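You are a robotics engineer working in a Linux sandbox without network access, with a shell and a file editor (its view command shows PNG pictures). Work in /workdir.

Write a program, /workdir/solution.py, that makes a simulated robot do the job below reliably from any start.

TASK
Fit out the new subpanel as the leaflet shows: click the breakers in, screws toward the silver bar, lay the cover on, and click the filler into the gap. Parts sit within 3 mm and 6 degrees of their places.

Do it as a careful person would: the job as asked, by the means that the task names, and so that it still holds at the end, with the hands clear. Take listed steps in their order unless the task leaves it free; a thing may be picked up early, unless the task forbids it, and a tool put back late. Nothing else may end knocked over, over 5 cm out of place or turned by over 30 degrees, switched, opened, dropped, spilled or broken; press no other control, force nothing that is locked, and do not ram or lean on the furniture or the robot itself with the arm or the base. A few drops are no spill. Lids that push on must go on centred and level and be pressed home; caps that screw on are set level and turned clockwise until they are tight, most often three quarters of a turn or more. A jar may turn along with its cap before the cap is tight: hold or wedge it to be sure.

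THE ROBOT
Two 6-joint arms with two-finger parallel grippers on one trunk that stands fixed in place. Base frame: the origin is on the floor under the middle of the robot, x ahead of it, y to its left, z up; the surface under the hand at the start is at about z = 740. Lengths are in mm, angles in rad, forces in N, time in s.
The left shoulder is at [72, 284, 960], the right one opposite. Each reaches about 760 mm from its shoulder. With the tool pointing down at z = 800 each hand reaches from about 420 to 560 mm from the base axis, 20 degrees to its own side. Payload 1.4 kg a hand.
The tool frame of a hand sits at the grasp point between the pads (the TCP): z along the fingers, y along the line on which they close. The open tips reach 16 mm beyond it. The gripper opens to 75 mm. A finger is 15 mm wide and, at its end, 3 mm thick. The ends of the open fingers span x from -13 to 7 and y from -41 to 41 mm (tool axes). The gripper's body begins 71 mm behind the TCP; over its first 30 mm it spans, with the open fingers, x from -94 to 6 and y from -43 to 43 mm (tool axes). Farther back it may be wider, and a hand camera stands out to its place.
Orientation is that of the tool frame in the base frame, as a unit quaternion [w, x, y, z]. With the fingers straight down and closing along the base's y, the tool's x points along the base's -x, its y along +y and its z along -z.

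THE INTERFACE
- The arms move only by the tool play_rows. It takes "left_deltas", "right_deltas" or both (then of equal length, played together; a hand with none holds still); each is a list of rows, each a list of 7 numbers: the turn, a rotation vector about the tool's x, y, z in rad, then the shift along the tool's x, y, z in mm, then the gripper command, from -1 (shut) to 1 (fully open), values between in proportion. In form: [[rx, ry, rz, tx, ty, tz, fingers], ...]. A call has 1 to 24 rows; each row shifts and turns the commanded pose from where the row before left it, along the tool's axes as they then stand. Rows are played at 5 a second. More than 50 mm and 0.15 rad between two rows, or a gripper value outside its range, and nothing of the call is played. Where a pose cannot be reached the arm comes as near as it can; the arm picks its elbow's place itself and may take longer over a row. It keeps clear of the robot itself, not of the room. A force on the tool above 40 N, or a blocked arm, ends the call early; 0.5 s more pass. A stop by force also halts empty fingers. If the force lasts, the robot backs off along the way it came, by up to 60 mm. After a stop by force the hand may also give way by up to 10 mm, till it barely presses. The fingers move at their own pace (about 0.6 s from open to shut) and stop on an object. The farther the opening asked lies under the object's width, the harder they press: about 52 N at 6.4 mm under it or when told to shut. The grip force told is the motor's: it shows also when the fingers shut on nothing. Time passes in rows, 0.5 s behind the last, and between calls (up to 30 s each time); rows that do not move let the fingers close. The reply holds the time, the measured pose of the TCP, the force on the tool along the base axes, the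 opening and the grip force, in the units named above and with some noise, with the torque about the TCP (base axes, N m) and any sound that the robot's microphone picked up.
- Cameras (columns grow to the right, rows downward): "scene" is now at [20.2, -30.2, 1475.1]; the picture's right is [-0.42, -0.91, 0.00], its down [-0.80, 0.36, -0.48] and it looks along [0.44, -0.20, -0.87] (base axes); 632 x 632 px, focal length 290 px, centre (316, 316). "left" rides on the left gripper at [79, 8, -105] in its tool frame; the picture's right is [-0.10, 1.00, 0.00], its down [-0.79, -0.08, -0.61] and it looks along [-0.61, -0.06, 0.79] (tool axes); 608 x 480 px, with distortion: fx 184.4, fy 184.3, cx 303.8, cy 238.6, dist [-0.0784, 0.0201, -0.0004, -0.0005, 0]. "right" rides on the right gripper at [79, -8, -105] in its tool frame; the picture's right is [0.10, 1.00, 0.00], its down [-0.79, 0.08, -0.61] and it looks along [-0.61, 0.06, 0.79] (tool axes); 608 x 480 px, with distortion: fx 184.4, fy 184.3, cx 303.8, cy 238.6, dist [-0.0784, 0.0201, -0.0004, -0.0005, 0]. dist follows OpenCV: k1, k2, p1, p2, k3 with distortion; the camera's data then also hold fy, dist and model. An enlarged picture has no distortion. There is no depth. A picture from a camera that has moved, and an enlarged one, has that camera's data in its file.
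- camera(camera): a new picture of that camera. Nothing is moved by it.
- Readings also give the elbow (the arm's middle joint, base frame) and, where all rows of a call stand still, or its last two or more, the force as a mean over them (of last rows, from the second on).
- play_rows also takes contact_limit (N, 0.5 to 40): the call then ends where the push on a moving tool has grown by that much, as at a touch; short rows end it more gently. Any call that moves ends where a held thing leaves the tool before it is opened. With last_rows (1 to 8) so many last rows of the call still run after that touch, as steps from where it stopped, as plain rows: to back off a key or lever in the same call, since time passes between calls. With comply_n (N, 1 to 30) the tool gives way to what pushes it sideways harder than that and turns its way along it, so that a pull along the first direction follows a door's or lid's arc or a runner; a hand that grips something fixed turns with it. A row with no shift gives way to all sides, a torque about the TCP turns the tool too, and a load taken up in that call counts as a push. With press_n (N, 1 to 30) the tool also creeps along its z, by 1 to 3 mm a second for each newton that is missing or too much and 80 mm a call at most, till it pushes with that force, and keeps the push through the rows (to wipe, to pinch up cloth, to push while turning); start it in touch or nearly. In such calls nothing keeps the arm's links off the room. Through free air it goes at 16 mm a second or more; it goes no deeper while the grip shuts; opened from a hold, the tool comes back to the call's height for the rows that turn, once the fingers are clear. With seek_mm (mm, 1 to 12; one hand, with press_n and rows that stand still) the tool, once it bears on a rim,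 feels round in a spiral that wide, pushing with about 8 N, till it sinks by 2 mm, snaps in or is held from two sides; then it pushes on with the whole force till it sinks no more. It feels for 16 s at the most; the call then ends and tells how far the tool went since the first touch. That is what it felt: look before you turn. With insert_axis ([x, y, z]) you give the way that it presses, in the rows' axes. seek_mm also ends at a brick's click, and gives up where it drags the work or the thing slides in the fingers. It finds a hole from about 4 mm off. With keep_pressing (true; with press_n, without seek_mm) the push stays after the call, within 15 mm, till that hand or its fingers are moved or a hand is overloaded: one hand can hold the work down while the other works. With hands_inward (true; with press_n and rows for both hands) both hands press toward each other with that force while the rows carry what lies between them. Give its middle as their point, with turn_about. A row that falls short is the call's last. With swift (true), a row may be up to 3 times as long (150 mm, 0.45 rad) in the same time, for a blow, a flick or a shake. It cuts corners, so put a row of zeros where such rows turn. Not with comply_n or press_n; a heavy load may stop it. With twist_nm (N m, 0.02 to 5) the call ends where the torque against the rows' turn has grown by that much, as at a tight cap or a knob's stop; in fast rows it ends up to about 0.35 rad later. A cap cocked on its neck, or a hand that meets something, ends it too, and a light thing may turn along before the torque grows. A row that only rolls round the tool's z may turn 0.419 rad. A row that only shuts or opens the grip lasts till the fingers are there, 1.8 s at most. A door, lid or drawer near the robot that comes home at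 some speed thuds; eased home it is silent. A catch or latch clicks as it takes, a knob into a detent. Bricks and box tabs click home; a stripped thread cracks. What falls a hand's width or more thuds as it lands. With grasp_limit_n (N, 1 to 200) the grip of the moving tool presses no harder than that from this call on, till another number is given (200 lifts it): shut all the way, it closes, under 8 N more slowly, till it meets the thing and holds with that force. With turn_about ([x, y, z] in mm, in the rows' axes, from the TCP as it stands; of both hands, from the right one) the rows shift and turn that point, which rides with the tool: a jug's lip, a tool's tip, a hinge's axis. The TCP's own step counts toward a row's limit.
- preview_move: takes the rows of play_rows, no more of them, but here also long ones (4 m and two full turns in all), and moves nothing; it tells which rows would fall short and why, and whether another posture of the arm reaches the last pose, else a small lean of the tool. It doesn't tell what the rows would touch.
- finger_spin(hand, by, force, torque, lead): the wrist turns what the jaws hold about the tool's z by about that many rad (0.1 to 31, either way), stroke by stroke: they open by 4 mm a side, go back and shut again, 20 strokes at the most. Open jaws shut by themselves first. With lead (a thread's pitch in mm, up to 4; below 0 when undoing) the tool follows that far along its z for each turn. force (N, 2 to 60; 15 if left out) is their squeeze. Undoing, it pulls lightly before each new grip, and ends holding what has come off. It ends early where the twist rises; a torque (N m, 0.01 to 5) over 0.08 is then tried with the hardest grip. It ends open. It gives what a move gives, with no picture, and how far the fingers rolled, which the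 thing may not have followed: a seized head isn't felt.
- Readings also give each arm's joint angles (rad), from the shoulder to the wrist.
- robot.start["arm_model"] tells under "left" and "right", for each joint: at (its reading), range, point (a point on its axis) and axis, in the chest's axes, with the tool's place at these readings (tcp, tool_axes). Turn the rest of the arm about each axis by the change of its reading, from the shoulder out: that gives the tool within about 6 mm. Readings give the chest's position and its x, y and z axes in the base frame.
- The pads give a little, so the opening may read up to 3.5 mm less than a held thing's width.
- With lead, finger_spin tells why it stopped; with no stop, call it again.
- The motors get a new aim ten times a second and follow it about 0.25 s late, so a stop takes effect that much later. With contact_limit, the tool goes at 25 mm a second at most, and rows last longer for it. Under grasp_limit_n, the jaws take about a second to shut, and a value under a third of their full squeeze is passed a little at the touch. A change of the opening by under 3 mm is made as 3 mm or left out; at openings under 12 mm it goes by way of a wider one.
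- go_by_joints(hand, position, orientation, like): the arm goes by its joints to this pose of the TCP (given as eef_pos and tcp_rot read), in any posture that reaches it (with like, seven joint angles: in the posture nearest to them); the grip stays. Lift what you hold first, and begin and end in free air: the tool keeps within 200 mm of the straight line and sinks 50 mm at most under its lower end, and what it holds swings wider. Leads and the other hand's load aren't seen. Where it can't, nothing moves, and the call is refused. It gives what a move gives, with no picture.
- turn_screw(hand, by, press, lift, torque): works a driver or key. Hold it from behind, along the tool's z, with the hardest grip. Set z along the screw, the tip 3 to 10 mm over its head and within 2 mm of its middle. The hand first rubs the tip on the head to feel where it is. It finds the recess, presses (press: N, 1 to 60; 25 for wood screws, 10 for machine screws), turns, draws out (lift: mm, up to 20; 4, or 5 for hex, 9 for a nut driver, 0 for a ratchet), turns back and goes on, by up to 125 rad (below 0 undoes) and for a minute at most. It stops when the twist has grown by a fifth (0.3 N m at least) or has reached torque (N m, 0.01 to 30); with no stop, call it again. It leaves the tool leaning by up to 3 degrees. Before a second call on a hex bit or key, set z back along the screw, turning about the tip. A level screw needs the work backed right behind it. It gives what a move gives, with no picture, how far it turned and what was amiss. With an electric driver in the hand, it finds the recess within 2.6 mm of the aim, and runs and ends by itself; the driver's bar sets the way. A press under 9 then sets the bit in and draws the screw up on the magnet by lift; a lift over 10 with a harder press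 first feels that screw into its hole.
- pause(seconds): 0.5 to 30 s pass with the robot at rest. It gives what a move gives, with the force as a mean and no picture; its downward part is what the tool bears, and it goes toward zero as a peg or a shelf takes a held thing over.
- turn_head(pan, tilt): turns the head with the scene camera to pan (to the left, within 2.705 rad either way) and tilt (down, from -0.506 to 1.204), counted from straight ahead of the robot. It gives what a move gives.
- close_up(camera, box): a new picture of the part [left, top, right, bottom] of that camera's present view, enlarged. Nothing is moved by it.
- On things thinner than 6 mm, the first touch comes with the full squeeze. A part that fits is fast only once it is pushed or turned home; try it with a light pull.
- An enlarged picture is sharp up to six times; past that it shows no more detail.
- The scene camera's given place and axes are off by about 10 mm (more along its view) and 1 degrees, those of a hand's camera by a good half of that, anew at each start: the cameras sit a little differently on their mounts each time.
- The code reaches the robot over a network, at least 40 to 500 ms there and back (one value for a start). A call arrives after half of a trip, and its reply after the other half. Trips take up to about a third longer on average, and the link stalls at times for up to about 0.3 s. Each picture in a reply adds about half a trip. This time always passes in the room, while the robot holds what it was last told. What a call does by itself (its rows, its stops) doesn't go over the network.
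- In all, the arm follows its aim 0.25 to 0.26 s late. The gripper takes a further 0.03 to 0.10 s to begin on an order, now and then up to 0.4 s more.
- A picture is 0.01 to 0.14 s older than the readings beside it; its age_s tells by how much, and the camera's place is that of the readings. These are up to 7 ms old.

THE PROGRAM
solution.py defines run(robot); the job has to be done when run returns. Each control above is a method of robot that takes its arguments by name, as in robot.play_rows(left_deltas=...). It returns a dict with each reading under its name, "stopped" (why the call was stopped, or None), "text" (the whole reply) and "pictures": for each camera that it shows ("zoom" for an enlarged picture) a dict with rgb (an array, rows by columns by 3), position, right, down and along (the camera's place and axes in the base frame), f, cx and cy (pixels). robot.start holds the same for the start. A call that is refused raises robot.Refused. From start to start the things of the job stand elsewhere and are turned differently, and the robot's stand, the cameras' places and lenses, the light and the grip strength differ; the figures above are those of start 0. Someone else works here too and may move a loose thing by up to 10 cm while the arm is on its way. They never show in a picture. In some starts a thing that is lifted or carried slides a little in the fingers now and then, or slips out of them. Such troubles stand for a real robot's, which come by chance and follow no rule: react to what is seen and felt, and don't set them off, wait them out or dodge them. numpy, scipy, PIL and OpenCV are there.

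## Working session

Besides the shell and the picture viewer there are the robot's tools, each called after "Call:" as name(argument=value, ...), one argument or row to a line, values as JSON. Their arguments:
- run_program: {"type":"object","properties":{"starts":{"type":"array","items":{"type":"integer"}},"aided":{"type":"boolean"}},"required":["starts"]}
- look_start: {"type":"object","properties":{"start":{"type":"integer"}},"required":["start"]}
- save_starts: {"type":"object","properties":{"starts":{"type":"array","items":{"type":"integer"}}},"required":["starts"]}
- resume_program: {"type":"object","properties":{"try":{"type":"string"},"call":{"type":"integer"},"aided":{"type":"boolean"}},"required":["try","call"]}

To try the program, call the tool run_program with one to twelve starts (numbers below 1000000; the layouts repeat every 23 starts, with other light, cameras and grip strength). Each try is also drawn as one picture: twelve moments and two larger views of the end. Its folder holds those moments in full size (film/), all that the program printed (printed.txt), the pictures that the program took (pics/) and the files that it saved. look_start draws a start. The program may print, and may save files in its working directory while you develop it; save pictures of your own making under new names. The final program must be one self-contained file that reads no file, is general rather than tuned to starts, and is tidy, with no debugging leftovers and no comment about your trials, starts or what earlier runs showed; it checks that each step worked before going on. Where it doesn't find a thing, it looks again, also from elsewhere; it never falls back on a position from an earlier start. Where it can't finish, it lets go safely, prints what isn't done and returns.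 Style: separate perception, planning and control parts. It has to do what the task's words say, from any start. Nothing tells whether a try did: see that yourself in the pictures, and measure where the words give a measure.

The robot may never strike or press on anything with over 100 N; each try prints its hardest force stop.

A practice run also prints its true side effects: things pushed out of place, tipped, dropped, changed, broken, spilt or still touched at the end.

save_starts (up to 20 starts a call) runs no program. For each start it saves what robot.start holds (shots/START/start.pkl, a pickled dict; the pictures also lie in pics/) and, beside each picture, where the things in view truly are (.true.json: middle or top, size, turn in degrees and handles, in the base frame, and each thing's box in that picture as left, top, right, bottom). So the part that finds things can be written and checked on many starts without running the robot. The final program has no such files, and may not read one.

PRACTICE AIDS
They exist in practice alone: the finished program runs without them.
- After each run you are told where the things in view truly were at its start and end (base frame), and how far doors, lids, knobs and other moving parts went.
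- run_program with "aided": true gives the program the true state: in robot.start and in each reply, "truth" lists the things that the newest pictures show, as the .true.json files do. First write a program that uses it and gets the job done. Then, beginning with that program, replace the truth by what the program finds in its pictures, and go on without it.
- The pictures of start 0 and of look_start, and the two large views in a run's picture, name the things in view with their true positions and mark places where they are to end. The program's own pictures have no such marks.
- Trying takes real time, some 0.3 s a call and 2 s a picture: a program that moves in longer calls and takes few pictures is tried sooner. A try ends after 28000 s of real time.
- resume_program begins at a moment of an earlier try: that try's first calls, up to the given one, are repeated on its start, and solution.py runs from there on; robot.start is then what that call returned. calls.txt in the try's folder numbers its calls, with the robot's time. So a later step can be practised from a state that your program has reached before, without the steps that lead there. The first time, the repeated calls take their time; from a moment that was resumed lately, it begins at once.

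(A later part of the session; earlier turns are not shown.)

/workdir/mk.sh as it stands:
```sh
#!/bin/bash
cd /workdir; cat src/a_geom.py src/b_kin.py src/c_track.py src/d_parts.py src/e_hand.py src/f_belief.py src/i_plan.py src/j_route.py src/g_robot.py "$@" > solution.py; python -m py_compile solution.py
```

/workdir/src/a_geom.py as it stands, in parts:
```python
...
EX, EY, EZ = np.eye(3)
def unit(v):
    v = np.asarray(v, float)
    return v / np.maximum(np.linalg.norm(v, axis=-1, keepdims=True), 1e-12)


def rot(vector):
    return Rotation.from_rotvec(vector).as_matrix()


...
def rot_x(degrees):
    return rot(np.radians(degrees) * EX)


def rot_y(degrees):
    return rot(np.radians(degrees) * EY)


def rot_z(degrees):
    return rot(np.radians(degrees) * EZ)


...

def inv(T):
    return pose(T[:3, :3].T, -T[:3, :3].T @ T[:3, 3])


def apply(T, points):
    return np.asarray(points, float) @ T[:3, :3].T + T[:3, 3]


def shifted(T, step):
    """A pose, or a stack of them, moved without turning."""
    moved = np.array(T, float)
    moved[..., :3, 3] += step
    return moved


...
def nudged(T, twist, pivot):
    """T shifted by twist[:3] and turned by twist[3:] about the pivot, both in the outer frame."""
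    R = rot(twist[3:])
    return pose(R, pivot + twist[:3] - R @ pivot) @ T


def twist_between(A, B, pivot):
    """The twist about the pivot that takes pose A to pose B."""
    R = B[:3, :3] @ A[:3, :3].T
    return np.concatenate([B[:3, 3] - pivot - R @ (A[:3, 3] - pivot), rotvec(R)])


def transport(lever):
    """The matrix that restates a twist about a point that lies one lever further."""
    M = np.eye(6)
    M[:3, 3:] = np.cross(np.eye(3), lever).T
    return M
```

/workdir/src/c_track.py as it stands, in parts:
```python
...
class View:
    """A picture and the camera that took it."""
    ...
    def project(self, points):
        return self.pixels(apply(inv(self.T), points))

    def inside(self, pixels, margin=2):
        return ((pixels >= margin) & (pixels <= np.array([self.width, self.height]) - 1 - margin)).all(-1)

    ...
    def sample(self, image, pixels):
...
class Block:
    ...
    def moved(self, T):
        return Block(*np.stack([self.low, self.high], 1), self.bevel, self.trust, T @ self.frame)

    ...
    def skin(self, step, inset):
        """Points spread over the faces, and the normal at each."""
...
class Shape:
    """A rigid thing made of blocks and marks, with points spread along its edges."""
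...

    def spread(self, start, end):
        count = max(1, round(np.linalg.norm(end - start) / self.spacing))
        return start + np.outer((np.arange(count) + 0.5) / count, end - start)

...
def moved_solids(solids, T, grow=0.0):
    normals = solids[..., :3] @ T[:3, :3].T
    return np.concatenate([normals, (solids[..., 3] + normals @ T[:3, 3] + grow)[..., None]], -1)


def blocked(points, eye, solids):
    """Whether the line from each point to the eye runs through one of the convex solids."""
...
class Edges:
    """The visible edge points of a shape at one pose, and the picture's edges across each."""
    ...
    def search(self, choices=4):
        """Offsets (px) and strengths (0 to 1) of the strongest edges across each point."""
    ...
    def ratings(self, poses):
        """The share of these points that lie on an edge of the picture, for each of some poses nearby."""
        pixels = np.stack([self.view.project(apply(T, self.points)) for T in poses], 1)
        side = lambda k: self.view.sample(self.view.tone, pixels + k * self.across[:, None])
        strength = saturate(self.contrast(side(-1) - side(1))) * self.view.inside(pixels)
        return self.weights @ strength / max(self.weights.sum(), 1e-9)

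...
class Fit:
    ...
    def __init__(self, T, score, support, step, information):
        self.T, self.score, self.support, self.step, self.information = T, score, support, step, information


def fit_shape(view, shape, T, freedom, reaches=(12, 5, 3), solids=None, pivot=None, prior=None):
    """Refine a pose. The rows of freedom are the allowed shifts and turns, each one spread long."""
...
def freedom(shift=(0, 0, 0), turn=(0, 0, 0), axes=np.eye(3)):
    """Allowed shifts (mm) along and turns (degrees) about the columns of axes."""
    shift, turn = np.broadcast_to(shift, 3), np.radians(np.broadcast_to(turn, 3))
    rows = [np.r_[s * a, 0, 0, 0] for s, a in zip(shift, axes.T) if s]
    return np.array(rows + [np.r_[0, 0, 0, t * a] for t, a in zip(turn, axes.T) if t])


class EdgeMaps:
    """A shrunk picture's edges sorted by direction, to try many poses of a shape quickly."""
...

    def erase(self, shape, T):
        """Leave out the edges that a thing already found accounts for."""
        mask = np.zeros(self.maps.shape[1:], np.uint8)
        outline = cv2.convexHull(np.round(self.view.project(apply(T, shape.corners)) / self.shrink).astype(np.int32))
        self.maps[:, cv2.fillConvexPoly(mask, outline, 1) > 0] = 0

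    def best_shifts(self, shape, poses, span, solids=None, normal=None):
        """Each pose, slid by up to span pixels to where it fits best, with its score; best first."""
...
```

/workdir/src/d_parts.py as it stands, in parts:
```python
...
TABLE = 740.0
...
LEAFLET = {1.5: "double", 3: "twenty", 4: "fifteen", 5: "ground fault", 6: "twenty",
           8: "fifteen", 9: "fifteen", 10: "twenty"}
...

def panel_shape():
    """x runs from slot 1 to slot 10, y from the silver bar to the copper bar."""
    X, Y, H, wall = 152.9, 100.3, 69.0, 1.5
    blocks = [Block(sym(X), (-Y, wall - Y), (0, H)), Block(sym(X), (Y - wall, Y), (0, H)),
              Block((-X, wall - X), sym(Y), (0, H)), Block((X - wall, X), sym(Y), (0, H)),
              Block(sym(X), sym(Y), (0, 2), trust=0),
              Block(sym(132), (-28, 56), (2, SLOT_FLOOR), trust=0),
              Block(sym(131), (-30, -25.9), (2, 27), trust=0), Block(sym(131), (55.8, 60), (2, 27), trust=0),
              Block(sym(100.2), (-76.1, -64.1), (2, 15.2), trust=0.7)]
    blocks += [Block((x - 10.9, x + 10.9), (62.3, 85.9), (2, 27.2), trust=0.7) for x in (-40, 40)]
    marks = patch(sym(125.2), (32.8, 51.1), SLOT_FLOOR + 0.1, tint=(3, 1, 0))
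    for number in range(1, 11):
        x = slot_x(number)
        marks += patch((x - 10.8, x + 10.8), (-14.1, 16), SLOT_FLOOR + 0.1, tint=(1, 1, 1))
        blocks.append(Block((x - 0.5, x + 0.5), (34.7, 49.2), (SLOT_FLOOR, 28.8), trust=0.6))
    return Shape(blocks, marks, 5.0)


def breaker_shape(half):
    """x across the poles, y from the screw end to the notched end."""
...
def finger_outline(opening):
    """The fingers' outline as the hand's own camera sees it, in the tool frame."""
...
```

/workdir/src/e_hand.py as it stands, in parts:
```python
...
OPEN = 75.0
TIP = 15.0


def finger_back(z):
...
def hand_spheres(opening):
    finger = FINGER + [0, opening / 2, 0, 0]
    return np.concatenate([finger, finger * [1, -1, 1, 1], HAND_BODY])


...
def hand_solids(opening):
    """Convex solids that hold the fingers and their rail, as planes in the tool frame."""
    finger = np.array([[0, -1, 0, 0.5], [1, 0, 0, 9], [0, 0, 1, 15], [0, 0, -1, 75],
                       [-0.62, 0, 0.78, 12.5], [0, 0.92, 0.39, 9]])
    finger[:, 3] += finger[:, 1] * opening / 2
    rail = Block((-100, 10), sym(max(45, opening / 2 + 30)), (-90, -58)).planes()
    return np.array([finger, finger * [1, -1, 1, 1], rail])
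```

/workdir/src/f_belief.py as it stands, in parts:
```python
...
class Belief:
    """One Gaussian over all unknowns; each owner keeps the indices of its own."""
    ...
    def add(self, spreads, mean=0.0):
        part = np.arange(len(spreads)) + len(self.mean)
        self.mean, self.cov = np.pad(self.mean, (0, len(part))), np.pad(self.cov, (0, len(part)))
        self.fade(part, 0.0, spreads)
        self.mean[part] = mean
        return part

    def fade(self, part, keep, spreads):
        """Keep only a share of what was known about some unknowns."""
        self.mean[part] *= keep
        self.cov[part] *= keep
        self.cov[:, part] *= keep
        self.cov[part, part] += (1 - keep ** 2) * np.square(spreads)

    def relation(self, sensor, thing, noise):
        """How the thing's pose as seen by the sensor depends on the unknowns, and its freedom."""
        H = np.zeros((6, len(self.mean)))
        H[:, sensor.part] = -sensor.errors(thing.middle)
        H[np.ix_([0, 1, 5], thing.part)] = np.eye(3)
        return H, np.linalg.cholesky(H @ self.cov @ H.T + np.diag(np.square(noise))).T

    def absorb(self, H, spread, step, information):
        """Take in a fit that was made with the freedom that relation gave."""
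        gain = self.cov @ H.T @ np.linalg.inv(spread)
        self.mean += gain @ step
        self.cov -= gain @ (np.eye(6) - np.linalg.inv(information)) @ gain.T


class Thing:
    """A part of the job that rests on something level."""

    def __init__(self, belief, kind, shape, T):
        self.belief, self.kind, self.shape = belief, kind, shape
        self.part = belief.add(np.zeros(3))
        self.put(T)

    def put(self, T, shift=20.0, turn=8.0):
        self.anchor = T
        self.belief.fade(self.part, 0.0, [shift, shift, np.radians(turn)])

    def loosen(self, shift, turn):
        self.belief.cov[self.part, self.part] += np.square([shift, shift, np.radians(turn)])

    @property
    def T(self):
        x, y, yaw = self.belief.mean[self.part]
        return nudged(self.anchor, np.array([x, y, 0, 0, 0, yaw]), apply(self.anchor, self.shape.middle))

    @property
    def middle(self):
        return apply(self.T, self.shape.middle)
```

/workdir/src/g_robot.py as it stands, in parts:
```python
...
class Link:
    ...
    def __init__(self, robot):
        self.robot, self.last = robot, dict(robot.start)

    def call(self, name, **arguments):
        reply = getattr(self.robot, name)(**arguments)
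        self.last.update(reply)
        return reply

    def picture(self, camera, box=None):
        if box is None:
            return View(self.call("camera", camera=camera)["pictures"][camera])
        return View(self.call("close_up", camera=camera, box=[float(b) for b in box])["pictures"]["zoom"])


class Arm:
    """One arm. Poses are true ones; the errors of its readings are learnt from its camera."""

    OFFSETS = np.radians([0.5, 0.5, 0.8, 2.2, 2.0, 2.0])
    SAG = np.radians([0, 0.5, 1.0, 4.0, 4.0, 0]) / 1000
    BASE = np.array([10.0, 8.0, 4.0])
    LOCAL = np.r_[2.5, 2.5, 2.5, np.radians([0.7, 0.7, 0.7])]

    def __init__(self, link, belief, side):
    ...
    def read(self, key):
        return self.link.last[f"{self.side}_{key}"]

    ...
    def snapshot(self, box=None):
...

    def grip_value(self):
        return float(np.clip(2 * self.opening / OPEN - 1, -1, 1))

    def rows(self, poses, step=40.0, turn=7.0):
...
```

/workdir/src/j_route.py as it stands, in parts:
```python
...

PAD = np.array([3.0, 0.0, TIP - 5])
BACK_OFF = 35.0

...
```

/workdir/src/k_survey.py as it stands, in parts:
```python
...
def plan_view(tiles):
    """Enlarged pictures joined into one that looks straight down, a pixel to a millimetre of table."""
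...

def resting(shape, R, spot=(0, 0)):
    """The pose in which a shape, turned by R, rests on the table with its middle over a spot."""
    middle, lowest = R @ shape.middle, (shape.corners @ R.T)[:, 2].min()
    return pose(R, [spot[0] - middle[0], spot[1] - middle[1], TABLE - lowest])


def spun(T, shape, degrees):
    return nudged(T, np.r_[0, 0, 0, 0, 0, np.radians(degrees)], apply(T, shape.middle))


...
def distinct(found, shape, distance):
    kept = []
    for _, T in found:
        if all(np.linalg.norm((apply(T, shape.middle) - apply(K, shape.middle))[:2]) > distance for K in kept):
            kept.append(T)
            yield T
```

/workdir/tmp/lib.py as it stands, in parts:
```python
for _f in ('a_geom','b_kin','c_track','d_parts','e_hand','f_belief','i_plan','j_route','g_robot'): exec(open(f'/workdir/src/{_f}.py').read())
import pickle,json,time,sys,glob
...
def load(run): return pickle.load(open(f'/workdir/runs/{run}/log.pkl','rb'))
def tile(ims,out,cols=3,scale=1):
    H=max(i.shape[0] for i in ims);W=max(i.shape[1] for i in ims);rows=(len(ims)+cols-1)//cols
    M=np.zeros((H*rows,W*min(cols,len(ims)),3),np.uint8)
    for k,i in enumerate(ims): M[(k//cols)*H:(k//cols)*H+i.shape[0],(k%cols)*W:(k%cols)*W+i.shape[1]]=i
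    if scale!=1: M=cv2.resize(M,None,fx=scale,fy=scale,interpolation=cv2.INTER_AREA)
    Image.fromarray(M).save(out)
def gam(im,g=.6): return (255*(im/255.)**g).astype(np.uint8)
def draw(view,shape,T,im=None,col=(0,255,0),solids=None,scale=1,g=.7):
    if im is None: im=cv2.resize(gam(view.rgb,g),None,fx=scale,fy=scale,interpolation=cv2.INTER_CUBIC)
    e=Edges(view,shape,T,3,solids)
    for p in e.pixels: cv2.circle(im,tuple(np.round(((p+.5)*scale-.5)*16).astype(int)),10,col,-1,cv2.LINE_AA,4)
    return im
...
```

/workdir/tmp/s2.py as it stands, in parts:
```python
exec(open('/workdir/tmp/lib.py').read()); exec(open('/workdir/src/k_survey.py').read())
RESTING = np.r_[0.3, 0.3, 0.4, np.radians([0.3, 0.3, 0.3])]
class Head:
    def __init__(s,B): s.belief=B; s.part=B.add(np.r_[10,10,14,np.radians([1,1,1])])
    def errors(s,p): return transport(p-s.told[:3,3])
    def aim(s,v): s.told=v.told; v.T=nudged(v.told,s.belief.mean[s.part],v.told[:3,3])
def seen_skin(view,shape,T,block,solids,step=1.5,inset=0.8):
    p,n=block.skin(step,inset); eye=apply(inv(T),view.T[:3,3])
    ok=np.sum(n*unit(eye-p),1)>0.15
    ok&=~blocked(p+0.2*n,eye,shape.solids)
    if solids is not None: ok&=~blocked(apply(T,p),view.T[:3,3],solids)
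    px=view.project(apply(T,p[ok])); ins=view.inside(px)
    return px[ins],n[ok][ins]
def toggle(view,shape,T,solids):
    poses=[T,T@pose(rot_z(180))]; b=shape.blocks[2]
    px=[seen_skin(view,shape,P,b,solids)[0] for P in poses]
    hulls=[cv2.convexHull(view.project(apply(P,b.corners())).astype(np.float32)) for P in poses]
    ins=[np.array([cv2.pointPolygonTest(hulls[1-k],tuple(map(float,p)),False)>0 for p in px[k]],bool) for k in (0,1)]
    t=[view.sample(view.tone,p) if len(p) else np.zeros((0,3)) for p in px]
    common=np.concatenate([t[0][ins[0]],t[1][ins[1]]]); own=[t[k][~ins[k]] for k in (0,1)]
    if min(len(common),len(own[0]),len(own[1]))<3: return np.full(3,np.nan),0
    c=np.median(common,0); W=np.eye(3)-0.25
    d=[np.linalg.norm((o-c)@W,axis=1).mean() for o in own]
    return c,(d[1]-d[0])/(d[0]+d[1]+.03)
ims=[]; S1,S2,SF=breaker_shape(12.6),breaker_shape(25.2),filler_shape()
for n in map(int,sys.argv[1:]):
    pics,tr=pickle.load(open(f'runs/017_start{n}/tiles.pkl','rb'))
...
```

```bash
cd /workdir; python - <<'E'
s=open('src/c_track.py').read()
s=s.replace('''    def erase(self, shape, T):
        """Leave out the edges that a thing already found accounts for."""
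        mask = np.zeros(self.maps.shape[1:], np.uint8)
        outline = cv2.convexHull(np.round(self.view.project(apply(T, shape.corners)) / self.shrink).astype(np.int32))
''','''    def erase(self, points):
        """Leave out the edges within the outline of some points."""
        mask = np.zeros(self.maps.shape[1:], np.uint8)
        outline = cv2.convexHull(np.round(self.view.project(points) / self.shrink).astype(np.int32))
''')
s=s.replace('''    def spread(self, start, end):''','''    def joined(self, other, T):
        """This shape with another fixed to it at pose T."""
        marks = [(*apply(T, [a, b]), T[:3, :3] @ normal, *rest) for a, b, normal, *rest in other.marks]
        return Shape(self.blocks + [b.moved(T) for b in other.blocks], self.marks + marks, self.spacing)

    def spread(self, start, end):''')
s=s.replace('''        self.T, self.score, self.support, self.step, self.information = T, score, support, step, information
''','''        self.T, self.score, self.support, self.step, self.information = T, score, support, step, information
        self.merit = score - 0.004 * step @ step
''')
open('src/c_track.py','w').write(s)

s=open('src/f_belief.py').read()
s=s[:s.index('class Thing')]+'''class Thing:
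    """Something that rests on the level. Its place is unknown until it is put."""

    def __init__(self, belief, kind, shape):
        self.belief, self.kind, self.shape = belief, kind, shape
        self.part, self.anchor = belief.add(np.zeros(3)), None

    def put(self, T, shift=20.0, turn=8.0):
        self.anchor = T
        self.belief.fade(self.part, 0.0, [shift, shift, np.radians(turn)])

    def loosen(self, shift, turn):
        self.belief.cov[self.part, self.part] += np.square([shift, shift, np.radians(turn)])

    @property
    def T(self):
        x, y, yaw = self.belief.mean[self.part]
        return nudged(self.anchor, np.array([x, y, 0, 0, 0, yaw]), apply(self.anchor, self.shape.middle))

    @property
    def middle(self):
        return apply(self.T, self.shape.middle)

    @property
    def corners(self):
        return apply(self.T, self.shape.corners)

    def examine(self, view, solids):
        """Learn from a picture what its outline does not tell."""


class Breaker(Thing):
    """Its two ends look alike but for the toggle, which sits nearer to the screw."""

    def __init__(self, belief, kind, shape):
        super().__init__(belief, kind, shape)
        self.sureness = 0.0

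    def reverse(self):
        self.anchor, self.sureness = self.anchor @ HALF_TURN, -self.sureness

    def examine(self, view, solids):
        self.sureness += read_toggle(view, self.shape, self.T, solids)[1]
        if self.sureness < 0:
            self.reverse()
'''
open('src/f_belief.py','w').write(s)
s=open('src/a_geom.py').read()
s=s.replace('''def inv(T):''','''HALF_TURN = pose(rot_z(180))
DOWN = rot_y(180)


def inv(T):''')
s=s.replace('''def twist_between''','''def spun(T, pivot, degrees):
    """T turned about the vertical through a point given in its own frame."""
    return nudged(T, np.r_[0, 0, 0, 0, 0, np.radians(degrees)], apply(T, pivot))


def heading(v):
    return np.degrees(np.arctan2(v[1], v[0]))


def twist_between''')
open('src/a_geom.py','w').write(s)
s=open('src/d_parts.py').read()
s=s.replace('''def panel_shape''','''def resting(shape, R, spot=(0, 0)):
    """The pose in which a shape, turned by R, rests on the table with its middle over a spot."""
    middle, lowest = R @ shape.middle, (shape.corners @ R.T)[:, 2].min()
    return pose(R, [spot[0] - middle[0], spot[1] - middle[1], TABLE - lowest])


def panel_shape''')
open('src/d_parts.py','w').write(s)
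E
cat > src/e2_colour.py <<'E'
# ======================================================================================
# Perception: colours
# ======================================================================================

# Redness and greenness of the toggle against the body, and the body's brightness against the table.
COLOURS = {"twenty": (0.9, -0.3, -0.1), "fifteen": (-0.6, 0.0, -0.7),
           "ground fault": (0.0, 0.0, 0.4), "double": (-0.1, 0.45, -0.75)}


def skin_pixels(view, shape, T, block, solids, step, inset):
    """Pixels spread over what is seen of one block of a shape."""
    points, normals = block.skin(step, inset)
    eye = apply(inv(T), view.T[:3, 3])
    seen = (np.sum(normals * unit(eye - points), 1) > 0.15) & ~blocked(points + 0.2 * normals, eye, shape.solids)
    if len(solids):
        seen &= ~blocked(apply(T, points), view.T[:3, 3], solids)
    pixels = view.project(apply(T, points[seen]))
    return pixels[view.inside(pixels)]


def body_tones(view, shape, T, solids):
    """The tone of a part's first block, and that of the table round it."""
    pixels = skin_pixels(view, shape, T, shape.blocks[0], solids, 4, 2)
    radius = 0.7 * np.linalg.norm(np.ptp(shape.corners, axis=0))
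    ring = np.array([rot_z(a) @ [radius, 0, 0] for a in range(0, 360, 12)]) + [*apply(T, shape.middle)[:2], TABLE]
    ground = np.median(view.sample(view.tone, view.project(ring)), 0)
    return (np.median(view.sample(view.tone, pixels), 0) if len(pixels) else ground), ground


def read_toggle(view, shape, T, solids):
    """The toggle's tone, and how much (-1 to 1) its place speaks for T against T reversed."""
    poses, toggle = [T, T @ HALF_TURN], shape.blocks[2]
    shared, own = [], []
    for mine, other in (poses, poses[::-1]):
        pixels = skin_pixels(view, shape, mine, toggle, solids, 1.2, 0.8)
        outline = cv2.convexHull(view.project(apply(other, toggle.corners())).astype(np.float32))
        both = np.array([cv2.pointPolygonTest(outline, p.tolist(), False) > 0 for p in pixels], bool)
        if min(both.sum(), (~both).sum()) < 3:
            return None, 0.0
        tones = view.sample(view.tone, pixels)
        shared.append(tones[both])
        own.append(tones[~both])
    tone = np.median(np.concatenate(shared), 0)
    as_is, reverse = (np.linalg.norm((t - tone) @ (np.eye(3) - 0.25), axis=1).mean() for t in own)
    return tone, (reverse - as_is) / (reverse + as_is + 0.15)


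def colour_misfits(view, shape, T, solids):
    """How badly a breaker's colours suit each kind."""
    body, ground = body_tones(view, shape, T, solids)
    toggle = read_toggle(view, shape, T, solids)[0]
    red, green, blue = np.full(3, np.nan) if toggle is None else toggle - body
    seen = np.array([red - blue, green - (red + blue) / 2, np.mean(body - ground)])
    return {kind: np.nansum(np.log1p(((seen - expected) / [0.3, 0.2, 0.25]) ** 2)) for kind, expected in COLOURS.items()}
E
cat > src/h_eyes.py <<'E'
# ======================================================================================
# Perception: keeping track of things
# ======================================================================================

RESTING = np.r_[0.3, 0.3, 0.4, np.radians([0.3, 0.3, 0.3])]
NO_SOLIDS = np.zeros((0, 6, 4))


def zoom_box(lens, local, least):
    """The part of a picture that holds some points given in the camera's frame."""
    size = np.array([lens.width, lens.height], float)
    pixels = np.clip(lens.pixels(local[local[:, 2] > 0.35 * np.linalg.norm(local, axis=1)]), 0, size)
    if not len(pixels):
        return None
    share = np.clip((np.ptp(pixels, axis=0) / size).max(), least, 0.9)
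    middle = np.clip((pixels.min(0) + pixels.max(0)) / 2, share * size / 2, (1 - share / 2) * size)
    return [*(middle - share * size / 2), *(middle + share * size / 2)]


def padded(points, margin):
    return (points[:, None] + margin * np.concatenate([np.eye(3), -np.eye(3)])).reshape(-1, 3)


def calibrate_mount(arm):
    """Find the camera's true place on the hand from the outline of the fingers."""
    view = arm.snapshot([204, 170, 404, 328])
    view.T, outline = arm.mount_told, finger_outline(arm.read("finger_gap"))
    depths = [pose(None, view.T[:3, 2] * d) for d in range(-18, 19, 3)]
    fit = max((fit_shape(view, outline, T, freedom(6, 0.4), (8, 4, 3), pivot=view.T[:3, 3], prior=np.eye(4))
               for _, T in EdgeMaps(view, 3).best_shifts(outline, depths, 80)[:4]), key=lambda f: f.score)
    if fit.score > 0.6:
        arm.mount = inv(fit.T) @ arm.mount_told
    return fit.score > 0.6


class Eyes:
    """Keeps the belief about the things in step with what the cameras see."""

    def __init__(self, belief, things):
        self.belief, self.things = belief, things
        self.rng = np.random.default_rng(0)

    def screens(self, sensor, view, but):
        """Solids that may hide a thing from a camera."""
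        solids = [sensor.screens(view, but)]
        for thing in self.things:
            if thing is not but and thing.anchor is not None:
                solids.append(moved_solids(thing.shape.solids, thing.T, 1.0))
        return np.concatenate(solids)

    def shoot(self, arm, points, margin):
        camera = arm.pose() @ arm.mount
        return arm.snapshot(zoom_box(arm.lens, apply(inv(camera), padded(points, margin)), 0.25))

    def doubt(self, sensor, thing):
        return np.linalg.norm(self.belief.relation(sensor, thing, RESTING)[1][:, :3], 2)

    def best_fit(self, view, shape, T, spread, pivot, solids, slides=()):
        """The best fit within the spread round a pose; slides are tried along a shape that repeats in x."""
        refine = lambda start, reaches: fit_shape(view, shape, start, spread, reaches, solids, pivot, T)
        span = 3.5 * np.linalg.norm(spread[:, :3], 2) * view.f[0] / np.linalg.norm(pivot - view.T[:3, 3])
        starts = [T]
        if span > 8:
            trials = [T] + [nudged(T, x @ spread, pivot) for x in self.rng.normal(size=(24, 6))]
            starts += [found for _, found in EdgeMaps(view, 3).best_shifts(shape, trials, min(span, 150), solids)[:3]]
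        fit = max((refine(start, (8, 4, 3)) for start in starts), key=lambda f: f.merit)
        if len(slides) and fit.support:
            poses = [shifted(fit.T, fit.T[:3, 0] * d) for d in slides]
            best = poses[Edges(view, shape, fit.T, 0, solids).ratings(poses).argmax()]
            fit = max(fit, refine(best, (3, 2)), key=lambda f: f.merit)
        return fit

    def look(self, sensor, thing, view=None):
        """Find a resting thing near where it is expected. Gives the picture, or None if it is not there."""
        if view is None:
            view = self.shoot(sensor, thing.corners, 20 + 2.5 * self.doubt(sensor, thing))
        H, spread = self.belief.relation(sensor, thing, RESTING)
        solids = self.screens(sensor, view, thing)
        slides = np.arange(-30, 30.1, 0.75) if thing.kind == "panel" else ()
        fit = self.best_fit(view, thing.shape, thing.T, spread, thing.middle, solids, slides)
        if fit.merit < 0.4:
            return None
        self.belief.absorb(H, spread, fit.step, fit.information)
        sensor.aim(view)
        thing.examine(view, self.screens(sensor, view, thing))
        return view

    def look_in_hand(self, arm, view=None, doubt=1.0):
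        """Find how the load sits between the fingers."""
        shape = arm.load.shape
        if view is None:
            view = self.shoot(arm, apply(arm.pose() @ arm.hold, shape.corners), 15)
        spread = freedom((2 * doubt, 0.4, 2 * doubt), (1, 3 * doubt, 1), view.tool[:3, :3])
        fit = self.best_fit(view, shape, view.tool @ arm.hold, spread, apply(view.tool, PAD),
                            self.screens(arm, view, arm.load))
        if fit.merit < 0.35:
            return None
        arm.hold = inv(view.tool) @ fit.T
        return view
E
python - <<'E'
s=open('/workdir/src/k_survey.py').read()
s=s[:s.index('def resting')]+'''def distinct(points, distance):
    """Indices of the points that lie apart from all earlier ones."""
    kept = []
    for k, point in enumerate(points):
        if all(np.linalg.norm((point - points[j])[:2]) > distance for j in kept):
            kept.append(k)
    return kept


class Survey:
    """One search of the whole table. What is accounted for is erased, so that the rest stands out."""

    UPRIGHT, ON_SIDE, ON_END = np.eye(3), rot_y(90), rot_x(90)

    def __init__(self, eyes, head, arms):
        self.eyes, self.head, self.view = eyes, head, plan_view(head.tiles())
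        head.aim(self.view)
        self.coarse, self.fine = EdgeMaps(self.view, 5), EdgeMaps(self.view, 3)
        for arm in arms:
            self.erase(padded(apply(arm.pose(), hand_spheres(OPEN)[:, :3]), 20))

    def erase(self, points):
        self.coarse.erase(points)
        self.fine.erase(points)

    def confirm(self, thing):
        """Whether a thing is where it is believed to be."""
        if thing.anchor is None or self.eyes.look(self.head, thing, self.view) is None:
            return False
        self.erase(padded(thing.corners, 0 if isinstance(thing, Breaker) else 3))
        return True

    def sweep(self, maps, shape, rest, headings, pitch, depths):
        """Likely poses of a shape all over the table, best first."""
        found = []
        for x, y in itertools.product(depths, np.arange(-800, 600, pitch)):
            poses = [shifted(spun(rest, shape.middle, h), [x, y, 0]) for h in headings]
            found += maps.best_shifts(shape, poses, 0.6 * pitch, None, EZ)[:5]
        poses = [T for _, T in sorted(found, key=lambda f: -f[0])]
        return [poses[k] for k in distinct([apply(T, shape.middle) for T in poses], 30)]

    def polish(self, shape, poses, span):
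        """The best fit on the table near any of some poses."""
        solids = self.eyes.screens(self.head, self.view, None)
        fits = [fit_shape(self.view, shape, T, freedom((8, 8, 1.5), (0.5, 0.5, 5)), (7, 4, 3), solids)
                for _, T in self.fine.best_shifts(shape, poses, span, solids, EZ)[:2]]
        fit = max(fits, key=lambda f: f.score, default=None)
        if fit is None:
            return 0.0, poses[0]
        turn = twist_between(poses[0], fit.T, np.zeros(3))
        level = spun(poses[0], shape.middle, heading(rot(turn[3:])[:, 0]))
        return fit.score, shifted(level, (apply(fit.T, shape.middle) - apply(level, shape.middle)) * [1, 1, 0])

    def find_large(self, thing):
        rest = pose(None, TABLE * EZ)
        poses = self.sweep(self.coarse, thing.shape, rest, range(0, 360, 6), 300, (400, 680))
        turns = [a + b for a in (0, -4, -2, 2, 4) for b in (0, 180)]
        fits = [self.polish(thing.shape, [spun(T, thing.shape.middle, a) for a in turns], 25) for T in poses[:4]]
        return self.adopt(thing, max(fits, key=lambda f: f[0])[1])

    def find_leaflet(self, thing):
        rest = pose(rot_z(-90) @ rot_x(64), TABLE * EZ)
        poses = self.sweep(self.coarse, thing.shape, rest, range(-18, 19, 3), 300, (750,))
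        fits = [self.polish(thing.shape, [spun(T, thing.shape.middle, a) for a in (0, -2, 2)], 25) for T in poses[:4]]
        score, T = max(fits, key=lambda f: f[0])
        if score > 0.35:
            thing.put(T, 20, 3)
            self.erase(thing.corners)
        return score > 0.35

    def adopt(self, thing, T):
        thing.put(T, 20, 5)
        if not self.confirm(thing):
            thing.anchor = None
        return thing.anchor is not None

    def small_fits(self, shapes, rests, limit):
        """For likely spots one after the other, the best score, shape and pose."""
        lists = [self.sweep(self.fine, shapes[0], resting(shapes[0], R), range(0, 360, 15), 200, (280, 490, 700))
                 for R in rests[:2]]
        spots = [apply(T, shapes[0].middle) for rank in itertools.zip_longest(*lists) for T in rank if T is not None]
        for k in distinct(spots, 25)[:limit]:
            guesses = []
            for shape, R in itertools.product(shapes, rests):
                poses = [spun(resting(shape, R, spots[k]), shape.middle, h) for h in range(0, 360, 12)]
                guesses += [(score, shape, T) for score, T in self.fine.best_shifts(shape, poses, 36, None, EZ)[:1]]
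            best = sorted(guesses, key=lambda g: -g[0])[:3]
            fits = [(*self.polish(shape, [T @ end], 9), shape)
                    for score, shape, T in best if score > 0.2 for end in (np.eye(4), HALF_TURN)]
            if fits:
                yield max(fits, key=lambda f: f[0])

    def find_breakers(self, breakers):
        """Find as many breakers as are missing and tell their kinds apart."""
        shapes, found = sorted({b.shape for b in breakers}, key=lambda s: s.blocks[0].half[0]), []
        solids = self.eyes.screens(self.head, self.view, None)
        for score, T, shape in self.small_fits(shapes, (self.ON_SIDE, self.UPRIGHT, self.ON_END), 70):
            middle = apply(T, shape.middle)
            if score > 0.55 and all(np.linalg.norm(middle - apply(K, s.middle)) > 35 for K, s, _ in found):
                found.append((T, shape, colour_misfits(self.view, shape, T, solids)))
                self.erase(middle + 0.9 * (apply(T, shape.corners) - middle))
            if len(found) == len(breakers):
                break
        costs = np.array([[misfits[b.kind] + 9 * (shape is not b.shape) for b in breakers] for _, shape, misfits in found])
        for i, k in zip(*linear_sum_assignment(costs.reshape(len(found), len(breakers)))):
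            T, breakers[k].sureness = found[i][0], 0.0
            self.adopt(breakers[k], resting(breakers[k].shape, T[:3, :3], apply(T, found[i][1].middle)))

    def find_filler(self, filler):
        solids, best = self.eyes.screens(self.head, self.view, None), (0.5, None)
        for score, T, shape in self.small_fits([filler.shape], (self.UPRIGHT, self.ON_SIDE), 60):
            body, ground = body_tones(self.view, shape, T, solids)
            if np.mean(body - ground) < -0.3 and score > best[0]:
                best = (score, T)
            if best[0] > 0.65:
                break
        if best[1] is not None:
            self.adopt(filler, best[1])
'''
open('/workdir/src/k_survey.py','w').write(s)
s=open('/workdir/src/g_robot.py').read()
s=s.replace('''        self.robot, self.last = robot, dict(robot.start)

    def call(self, name, **arguments):
        reply = getattr(self.robot, name)(**arguments)
        self.last.update(reply)
        return reply
''','''        self.robot, self.last, self.snaps = robot, dict(robot.start), 0

    def call(self, name, **arguments):
        reply = getattr(self.robot, name)(**arguments)
        self.last.update(reply)
        self.snaps += any(line.startswith("heard") and ("snap" in line or "click" in line)
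                          for line in reply["text"].splitlines())
        return reply
''')
s=s.replace('''class Arm:''','''class Head:
    """The scene camera, whose true place is learnt along with the rest."""

    def __init__(self, link, belief):
        self.link, self.belief = link, belief
        self.part = belief.add(np.r_[10, 10, 14, np.radians([1, 1, 1])])

    def tiles(self):
        self.link.call("turn_head", pan=-0.15, tilt=0.95)
        return [self.link.picture("scene", [left, top, left + 170, top + 170])
                for top in (178, 332) for left in (0, 154, 308, 462)]

    def aim(self, view):
        self.position = view.told[:3, 3]
        view.T = nudged(view.told, self.belief.mean[self.part], self.position)

    def errors(self, pivot):
        return transport(pivot - self.position)

    def screens(self, view, but):
        return NO_SOLIDS


class Arm:''')
s=s.replace('''    def grip_value(self):''','''    def screens(self, view, but):
        """The solids of the hand and its load."""
        solids = moved_solids(hand_solids(self.read("finger_gap")), view.tool)
        if self.load is None or self.load is but:
            return solids
        return np.concatenate([solids, moved_solids(self.load.shape.solids, view.tool @ self.hold, 1.0)])

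    def grip_value(self):''')
open('/workdir/src/g_robot.py','w').write(s)
s=open('/workdir/src/j_route.py').read()
s=s.replace("PAD = np.array([3.0, 0.0, TIP - 5])\n","")
open('/workdir/src/j_route.py','w').write(s)
s=open('/workdir/src/e_hand.py').read()
s=s.replace("TIP = 15.0\n","TIP = 15.0\nPAD = np.array([3.0, 0.0, TIP - 5])\n")
open('/workdir/src/e_hand.py','w').write(s)
s=open('/workdir/tmp/lib.py').read()
s=s.replace("'e_hand','f_belief','i_plan','j_route','g_robot'","'e_hand','e2_colour','f_belief','h_eyes','k_survey','i_plan','j_route','g_robot'")
open('/workdir/tmp/lib.py','w').write(s)
E
cat > tmp/s3.py <<'E'
exec(open('/workdir/tmp/lib.py').read())
S1,S2=breaker_shape(12.6),breaker_shape(25.2); ims=[]; OUT={}
for n in map(int,sys.argv[1:]):
    pics,tr=pickle.load(open(f'runs/017_start{n}/tiles.pkl','rb')); t0=time.time()
    B=Belief(); H=Head(None,B); H.tiles=lambda:[View(p) for p in pics[1:]]
    leaf,pan,cov,fil=[Thing(B,k,f()) for k,f in (('leaflet',leaflet_shape),('panel',panel_shape),('cover',cover_shape),('filler',filler_shape))]
    brs=[Breaker(B,k,S2 if k=='double' else S1) for k in LEAFLET.values()]; things=[leaf,pan,cov,fil]+brs
    class FA:
        def __init__(s,az,y): s.T=pose(rot_z(az)@DOWN,np.r_[60,y,1000]+rot_z(az)@[240,0,0])
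        def pose(s): return s.T
    S=Survey(Eyes(B,things),H,[FA(55,300),FA(-60,-300)]); ts=[]
    for f in (lambda:S.find_leaflet(leaf),lambda:S.find_large(pan),lambda:S.find_large(cov),lambda:S.find_breakers(brs),lambda:S.find_filler(fil)): f(); ts.append(round(time.time()-t0))
    im=gam(S.view.rgb,.7); txt=[]; OUT[n]=[]
    for th in things:
        if th.anchor is None: txt.append('LOST '+th.kind); continue
        draw(S.view,th.shape,th.T,im)
        if th is leaf: OUT[n].append((th.kind,th.T)); continue
        t=min(tr,key=lambda t:np.linalg.norm(th.middle[:2]-t['centre'][:2])); d=np.linalg.norm(th.middle[:2]-t['centre'][:2])
        OUT[n].append((th.kind,shifted(th.T,np.r_[t['centre'][:2]-th.middle[:2],0])))
        if th.kind.split()[0] not in t['name'] or d>40: txt.append(f'WRONG {th.kind} {t["name"]} {d:.0f}')
        if isinstance(th,Breaker): txt.append('%.2f'%(th.sureness*np.sign(th.T[2,0]+.1)))
    print(n,ts,*txt); ims.append(im)
    pickle.dump(OUT[n],open(f'tmp/layout{n}.pkl','wb'))
tile(ims,'tmp/a.png',2,.5)
E
(python tmp/s3.py 0 1 2 3 4 5 & python tmp/s3.py 6 7 8 9 10 11; wait) 2>&1 | tail -30
```

```text
0 [1, 12, 17, 30, 37] 0.18 0.44 0.40 0.14 0.35 0.22 0.22 0.38
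1 [1, 12, 18, 30, 36] 0.27 0.33 0.31 0.23 -0.12 0.24 0.38 0.20
2 [1, 12, 18, 32, 39] 0.21 0.22 0.48 0.16 0.30 0.15 0.20 0.28
3 [2, 12, 18, 32, 38] 0.26 0.30 0.42 0.13 0.03 0.24 0.35 0.53
4 [1, 12, 17, 32, 39] 0.20 0.01 0.42 0.32 0.45 0.43 0.21 0.45
5 [1, 12, 18, 29, 37] WRONG double double breaker 477 0.00 0.41 0.37 -0.02 0.16 0.43 0.35 0.03
6 [1, 12, 17, 28, 37] 0.06 0.47 0.49 0.25 0.10 0.21 0.44 0.46
7 [1, 12, 18, 29, 36] 0.34 0.32 0.27 0.23 WRONG twenty fifteen amp breaker 14 0.42 0.32 WRONG fifteen fifteen amp breaker 311 0.00 -0.07
8 [1, 12, 18, 31, 38] 0.42 0.45 0.36 0.25 0.40 -0.01 0.29 WRONG twenty fifteen amp breaker 135 0.00
9 [1, 11, 17, 31, 37] 0.36 -0.02 0.03 0.31 0.40 0.25 0.33 0.34
10 [1, 12, 19, 31, 37] 0.24 0.33 0.38 0.35 0.18 0.46 0.24 0.32
11 [2, 12, 18, 38, 50] 0.49 0.29 0.46 0.19 0.13 0.44 0.47 WRONG twenty subpanel cover 193 0.00
```

```bash
cd /workdir; sed -i 's/txt.append(f.WRONG {th.kind} {t\["name"\]} {d:.0f}.)/txt.append(f"WRONG {th.kind} {d:.0f} at {th.middle.round()}")/' tmp/s3.py; python tmp/s3.py 5 7 8 11
```

```text
5 [1, 5, 7, 13, 17] WRONG double 477 at [170. 603. 778.] 0.00 0.41 0.37 -0.02 0.16 0.43 0.35 0.03
7 [1, 5, 7, 13, 15] 0.34 0.32 0.27 0.23 WRONG twenty 14 at [ 695. -435.  753.] 0.42 0.32 WRONG fifteen 311 at [ 430. -861.  778.] 0.00 -0.07
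8 [1, 4, 7, 12, 15] 0.42 0.45 0.36 0.25 0.40 -0.01 0.29 WRONG twenty 135 at [ 164. -580.  778.] 0.00
11 [1, 5, 7, 18, 26] 0.49 0.29 0.46 0.19 0.13 0.44 0.47 WRONG twenty 193 at [769. -24. 778.] 0.00
```

View /workdir/tmp/a.png

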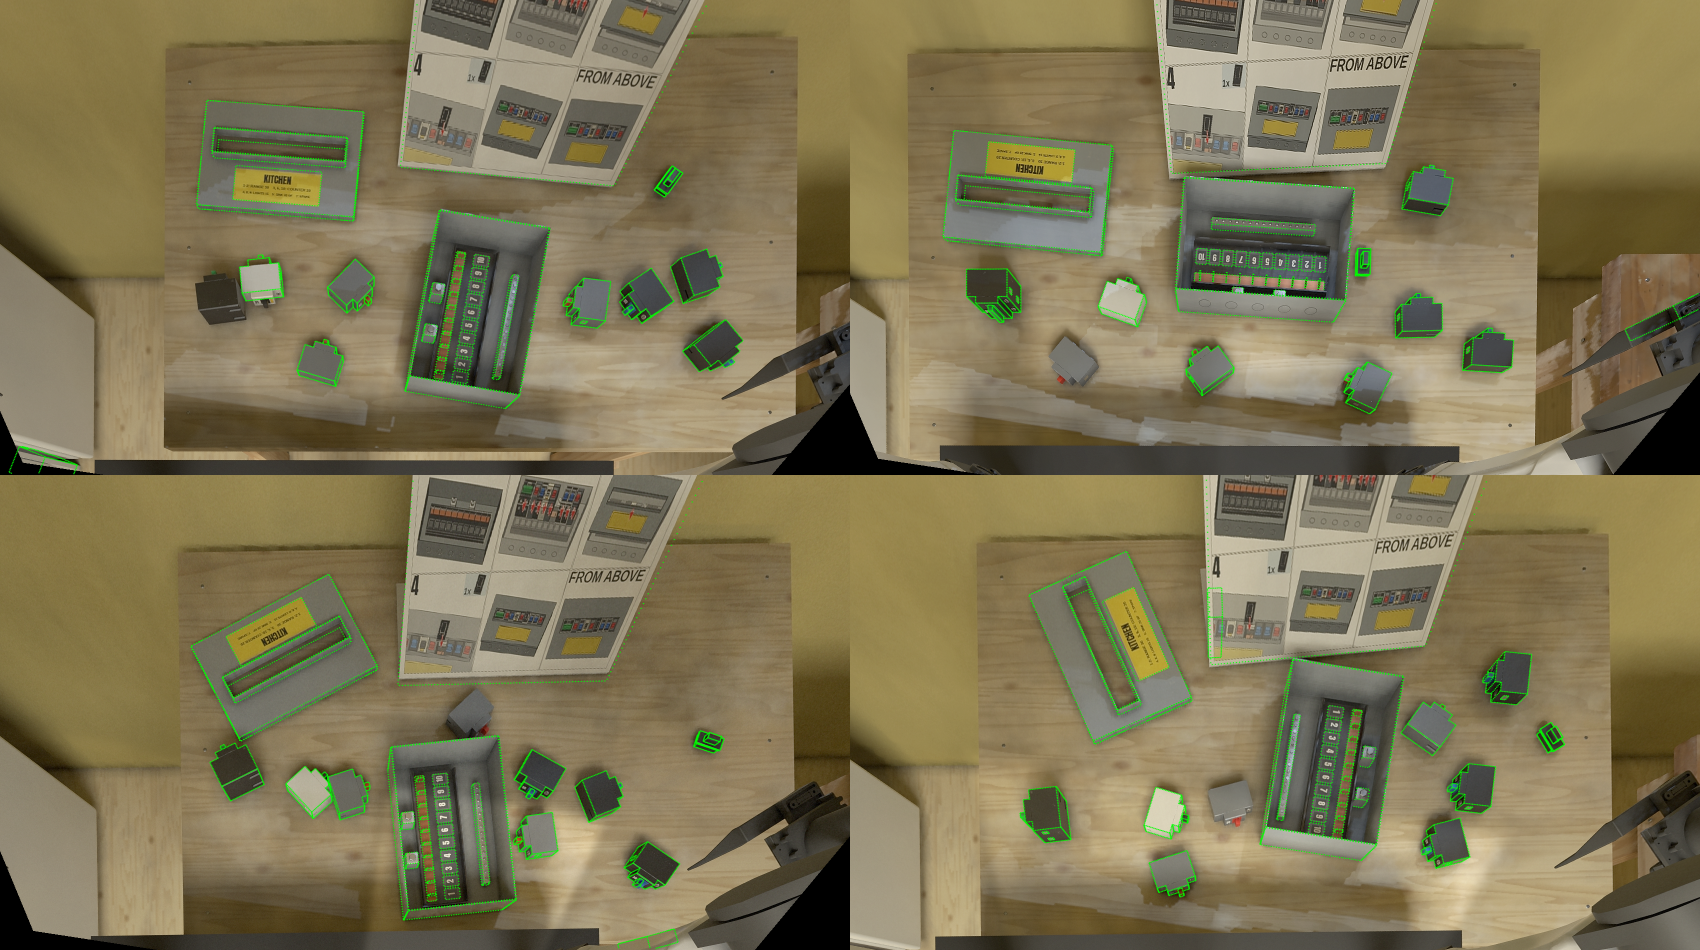

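```bash
cd /workdir; cat > tmp/s4.py <<'E'
src=open('/workdir/tmp/s3.py').read()
exec(open('/workdir/tmp/lib.py').read())
def fb(self,breakers):
    shapes=sorted({b.shape for b in breakers}, key=lambda s: s.blocks[0].half[0]); solids=self.eyes.screens(self.head,self.view,None); v=self.view
    g=np.median(v.tone[350:800:4,450:1200:4].reshape(-1,3),0); rows=[]
    for k,(score,T,shape) in enumerate(self.small_fits(shapes,(self.ON_SIDE,self.UPRIGHT,self.ON_END),60)):
        m=apply(T,shape.middle); t=min(tr,key=lambda t:np.linalg.norm(m[:2]-t['centre'][:2])); d=np.linalg.norm(m[:2]-t['centre'][:2])
        ring=np.array([rot_z(a)@[70,0,0] for a in range(0,360,10)])+[*m[:2],740]; r=v.sample(v.tone,v.project(ring))-g; r-=r.mean(1,keepdims=True)
        b=v.sample(v.tone,skin_pixels(v,shape,T,shape.blocks[0],solids,4,2))-g
        if not len(b): continue
        b-=b.mean(1,keepdims=True)
        e=Edges(v,shape,T,3,solids); o,s=e.search(); f=(s*np.exp(-.5*(o/1.3)**2)).max(1)
        M=(e.across.T*e.weights*f)@e.across
        if score>.48: rows.append(f'{"TRUE " if d<30 else "false"} #{k} sc {score:.2f} ring {(np.linalg.norm(r,axis=1)<.13).mean():.2f} body {np.median(np.linalg.norm(b,axis=1)):.2f} mis {min(colour_misfits(v,shape,T,solids).values()):.1f} weak {np.linalg.eigvalsh(M)[0]:.0f}')
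    print('\n'.join(sorted(rows)))
Survey.find_breakers=fb; Survey.find_filler=lambda s,f:None
exec(src.split('\n',1)[1].replace("pickle.dump","str and (lambda *a:0)").replace("open(f'tmp/layout{n}.pkl','wb')","0").replace("print(n,ts,*txt)","print(n,ts)"))
E
python tmp/s4.py 7 8 11
```

```text
TRUE  #0 sc 0.85 ring 0.97 body 0.18 mis 0.2 weak 41
TRUE  #10 sc 0.70 ring 0.67 body 0.13 mis 2.8 weak 36
TRUE  #11 sc 0.75 ring 0.61 body 0.15 mis 0.7 weak 40
TRUE  #17 sc 0.75 ring 0.61 body 0.15 mis 0.7 weak 40
TRUE  #2 sc 0.78 ring 0.44 body 0.31 mis 2.6 weak 40
TRUE  #24 sc 0.78 ring 0.89 body 0.02 mis 0.4 weak 42
TRUE  #27 sc 0.78 ring 0.89 body 0.02 mis 0.4 weak 42
TRUE  #4 sc 0.85 ring 1.00 body 0.12 mis 0.5 weak 39
TRUE  #6 sc 0.84 ring 0.89 body 0.08 mis 0.1 weak 38
TRUE  #8 sc 0.67 ring 0.72 body 0.16 mis 0.5 weak 34
TRUE  #9 sc 0.78 ring 0.92 body 0.02 mis 0.4 weak 42
false #3 sc 0.50 ring 0.42 body 0.07 mis 0.5 weak 12
false #34 sc 0.68 ring 0.25 body 0.13 mis 0.4 weak 5
false #5 sc 0.68 ring 0.28 body 0.13 mis 0.4 weak 6
7 [1, 5, 7, 19, 19]
TRUE  #0 sc 0.80 ring 0.72 body 0.11 mis 0.0 weak 32
TRUE  #13 sc 0.69 ring 0.64 body 0.23 mis 0.0 weak 27
TRUE  #2 sc 0.81 ring 1.00 body 0.17 mis 0.7 weak 35
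TRUE  #24 sc 0.72 ring 0.92 body 0.18 mis 0.2 weak 36
TRUE  #3 sc 0.88 ring 0.83 body 0.07 mis 0.2 weak 44
TRUE  #35 sc 0.69 ring 0.64 body 0.23 mis 0.0 weak 27
TRUE  #4 sc 0.79 ring 1.00 body 0.12 mis 1.0 weak 35
TRUE  #5 sc 0.82 ring 0.72 body 0.26 mis 0.2 weak 38
TRUE  #6 sc 0.88 ring 0.83 body 0.07 mis 0.2 weak 44
TRUE  #7 sc 0.67 ring 0.86 body 0.17 mis 0.1 weak 30
TRUE  #9 sc 0.72 ring 0.92 body 0.18 mis 0.2 weak 36
false #1 sc 0.49 ring 0.81 body 0.12 mis 1.3 weak 7
false #10 sc 0.57 ring 0.86 body 0.08 mis 0.3 weak 4
false #15 sc 0.53 ring 0.72 body 0.21 mis 0.2 weak 3
false #23 sc 0.66 ring 0.86 body 0.16 mis 0.0 weak 10
false #26 sc 0.49 ring 0.78 body 0.08 mis 2.4 weak 2
false #32 sc 0.53 ring 0.72 body 0.21 mis 0.2 weak 3
8 [1, 5, 8, 20, 20]
TRUE  #0 sc 0.80 ring 1.00 body 0.16 mis 0.3 weak 37
TRUE  #11 sc 0.75 ring 0.69 body 0.14 mis 0.7 weak 37
TRUE  #2 sc 0.76 ring 0.69 body 0.08 mis 0.0 weak 36
TRUE  #22 sc 0.81 ring 0.92 body 0.03 mis 0.8 weak 42
TRUE  #24 sc 0.81 ring 0.92 body 0.03 mis 0.8 weak 42
TRUE  #25 sc 0.51 ring 0.92 body 0.15 mis 2.4 weak 27
TRUE  #3 sc 0.82 ring 0.86 body 0.20 mis 0.7 weak 37
TRUE  #4 sc 0.67 ring 0.89 body 0.23 mis 1.3 weak 32
TRUE  #5 sc 0.79 ring 0.53 body 0.22 mis 1.0 weak 33
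TRUE  #6 sc 0.81 ring 0.92 body 0.03 mis 0.8 weak 42
TRUE  #7 sc 0.51 ring 0.89 body 0.15 mis 2.4 weak 26
TRUE  #8 sc 0.67 ring 0.89 body 0.23 mis 1.3 weak 32
false #15 sc 0.51 ring 1.00 body 0.08 mis 0.7 weak 2
false #32 sc 0.58 ring 0.64 body 0.01 mis 0.3 weak 1
11 [1, 5, 7, 18, 18]
```

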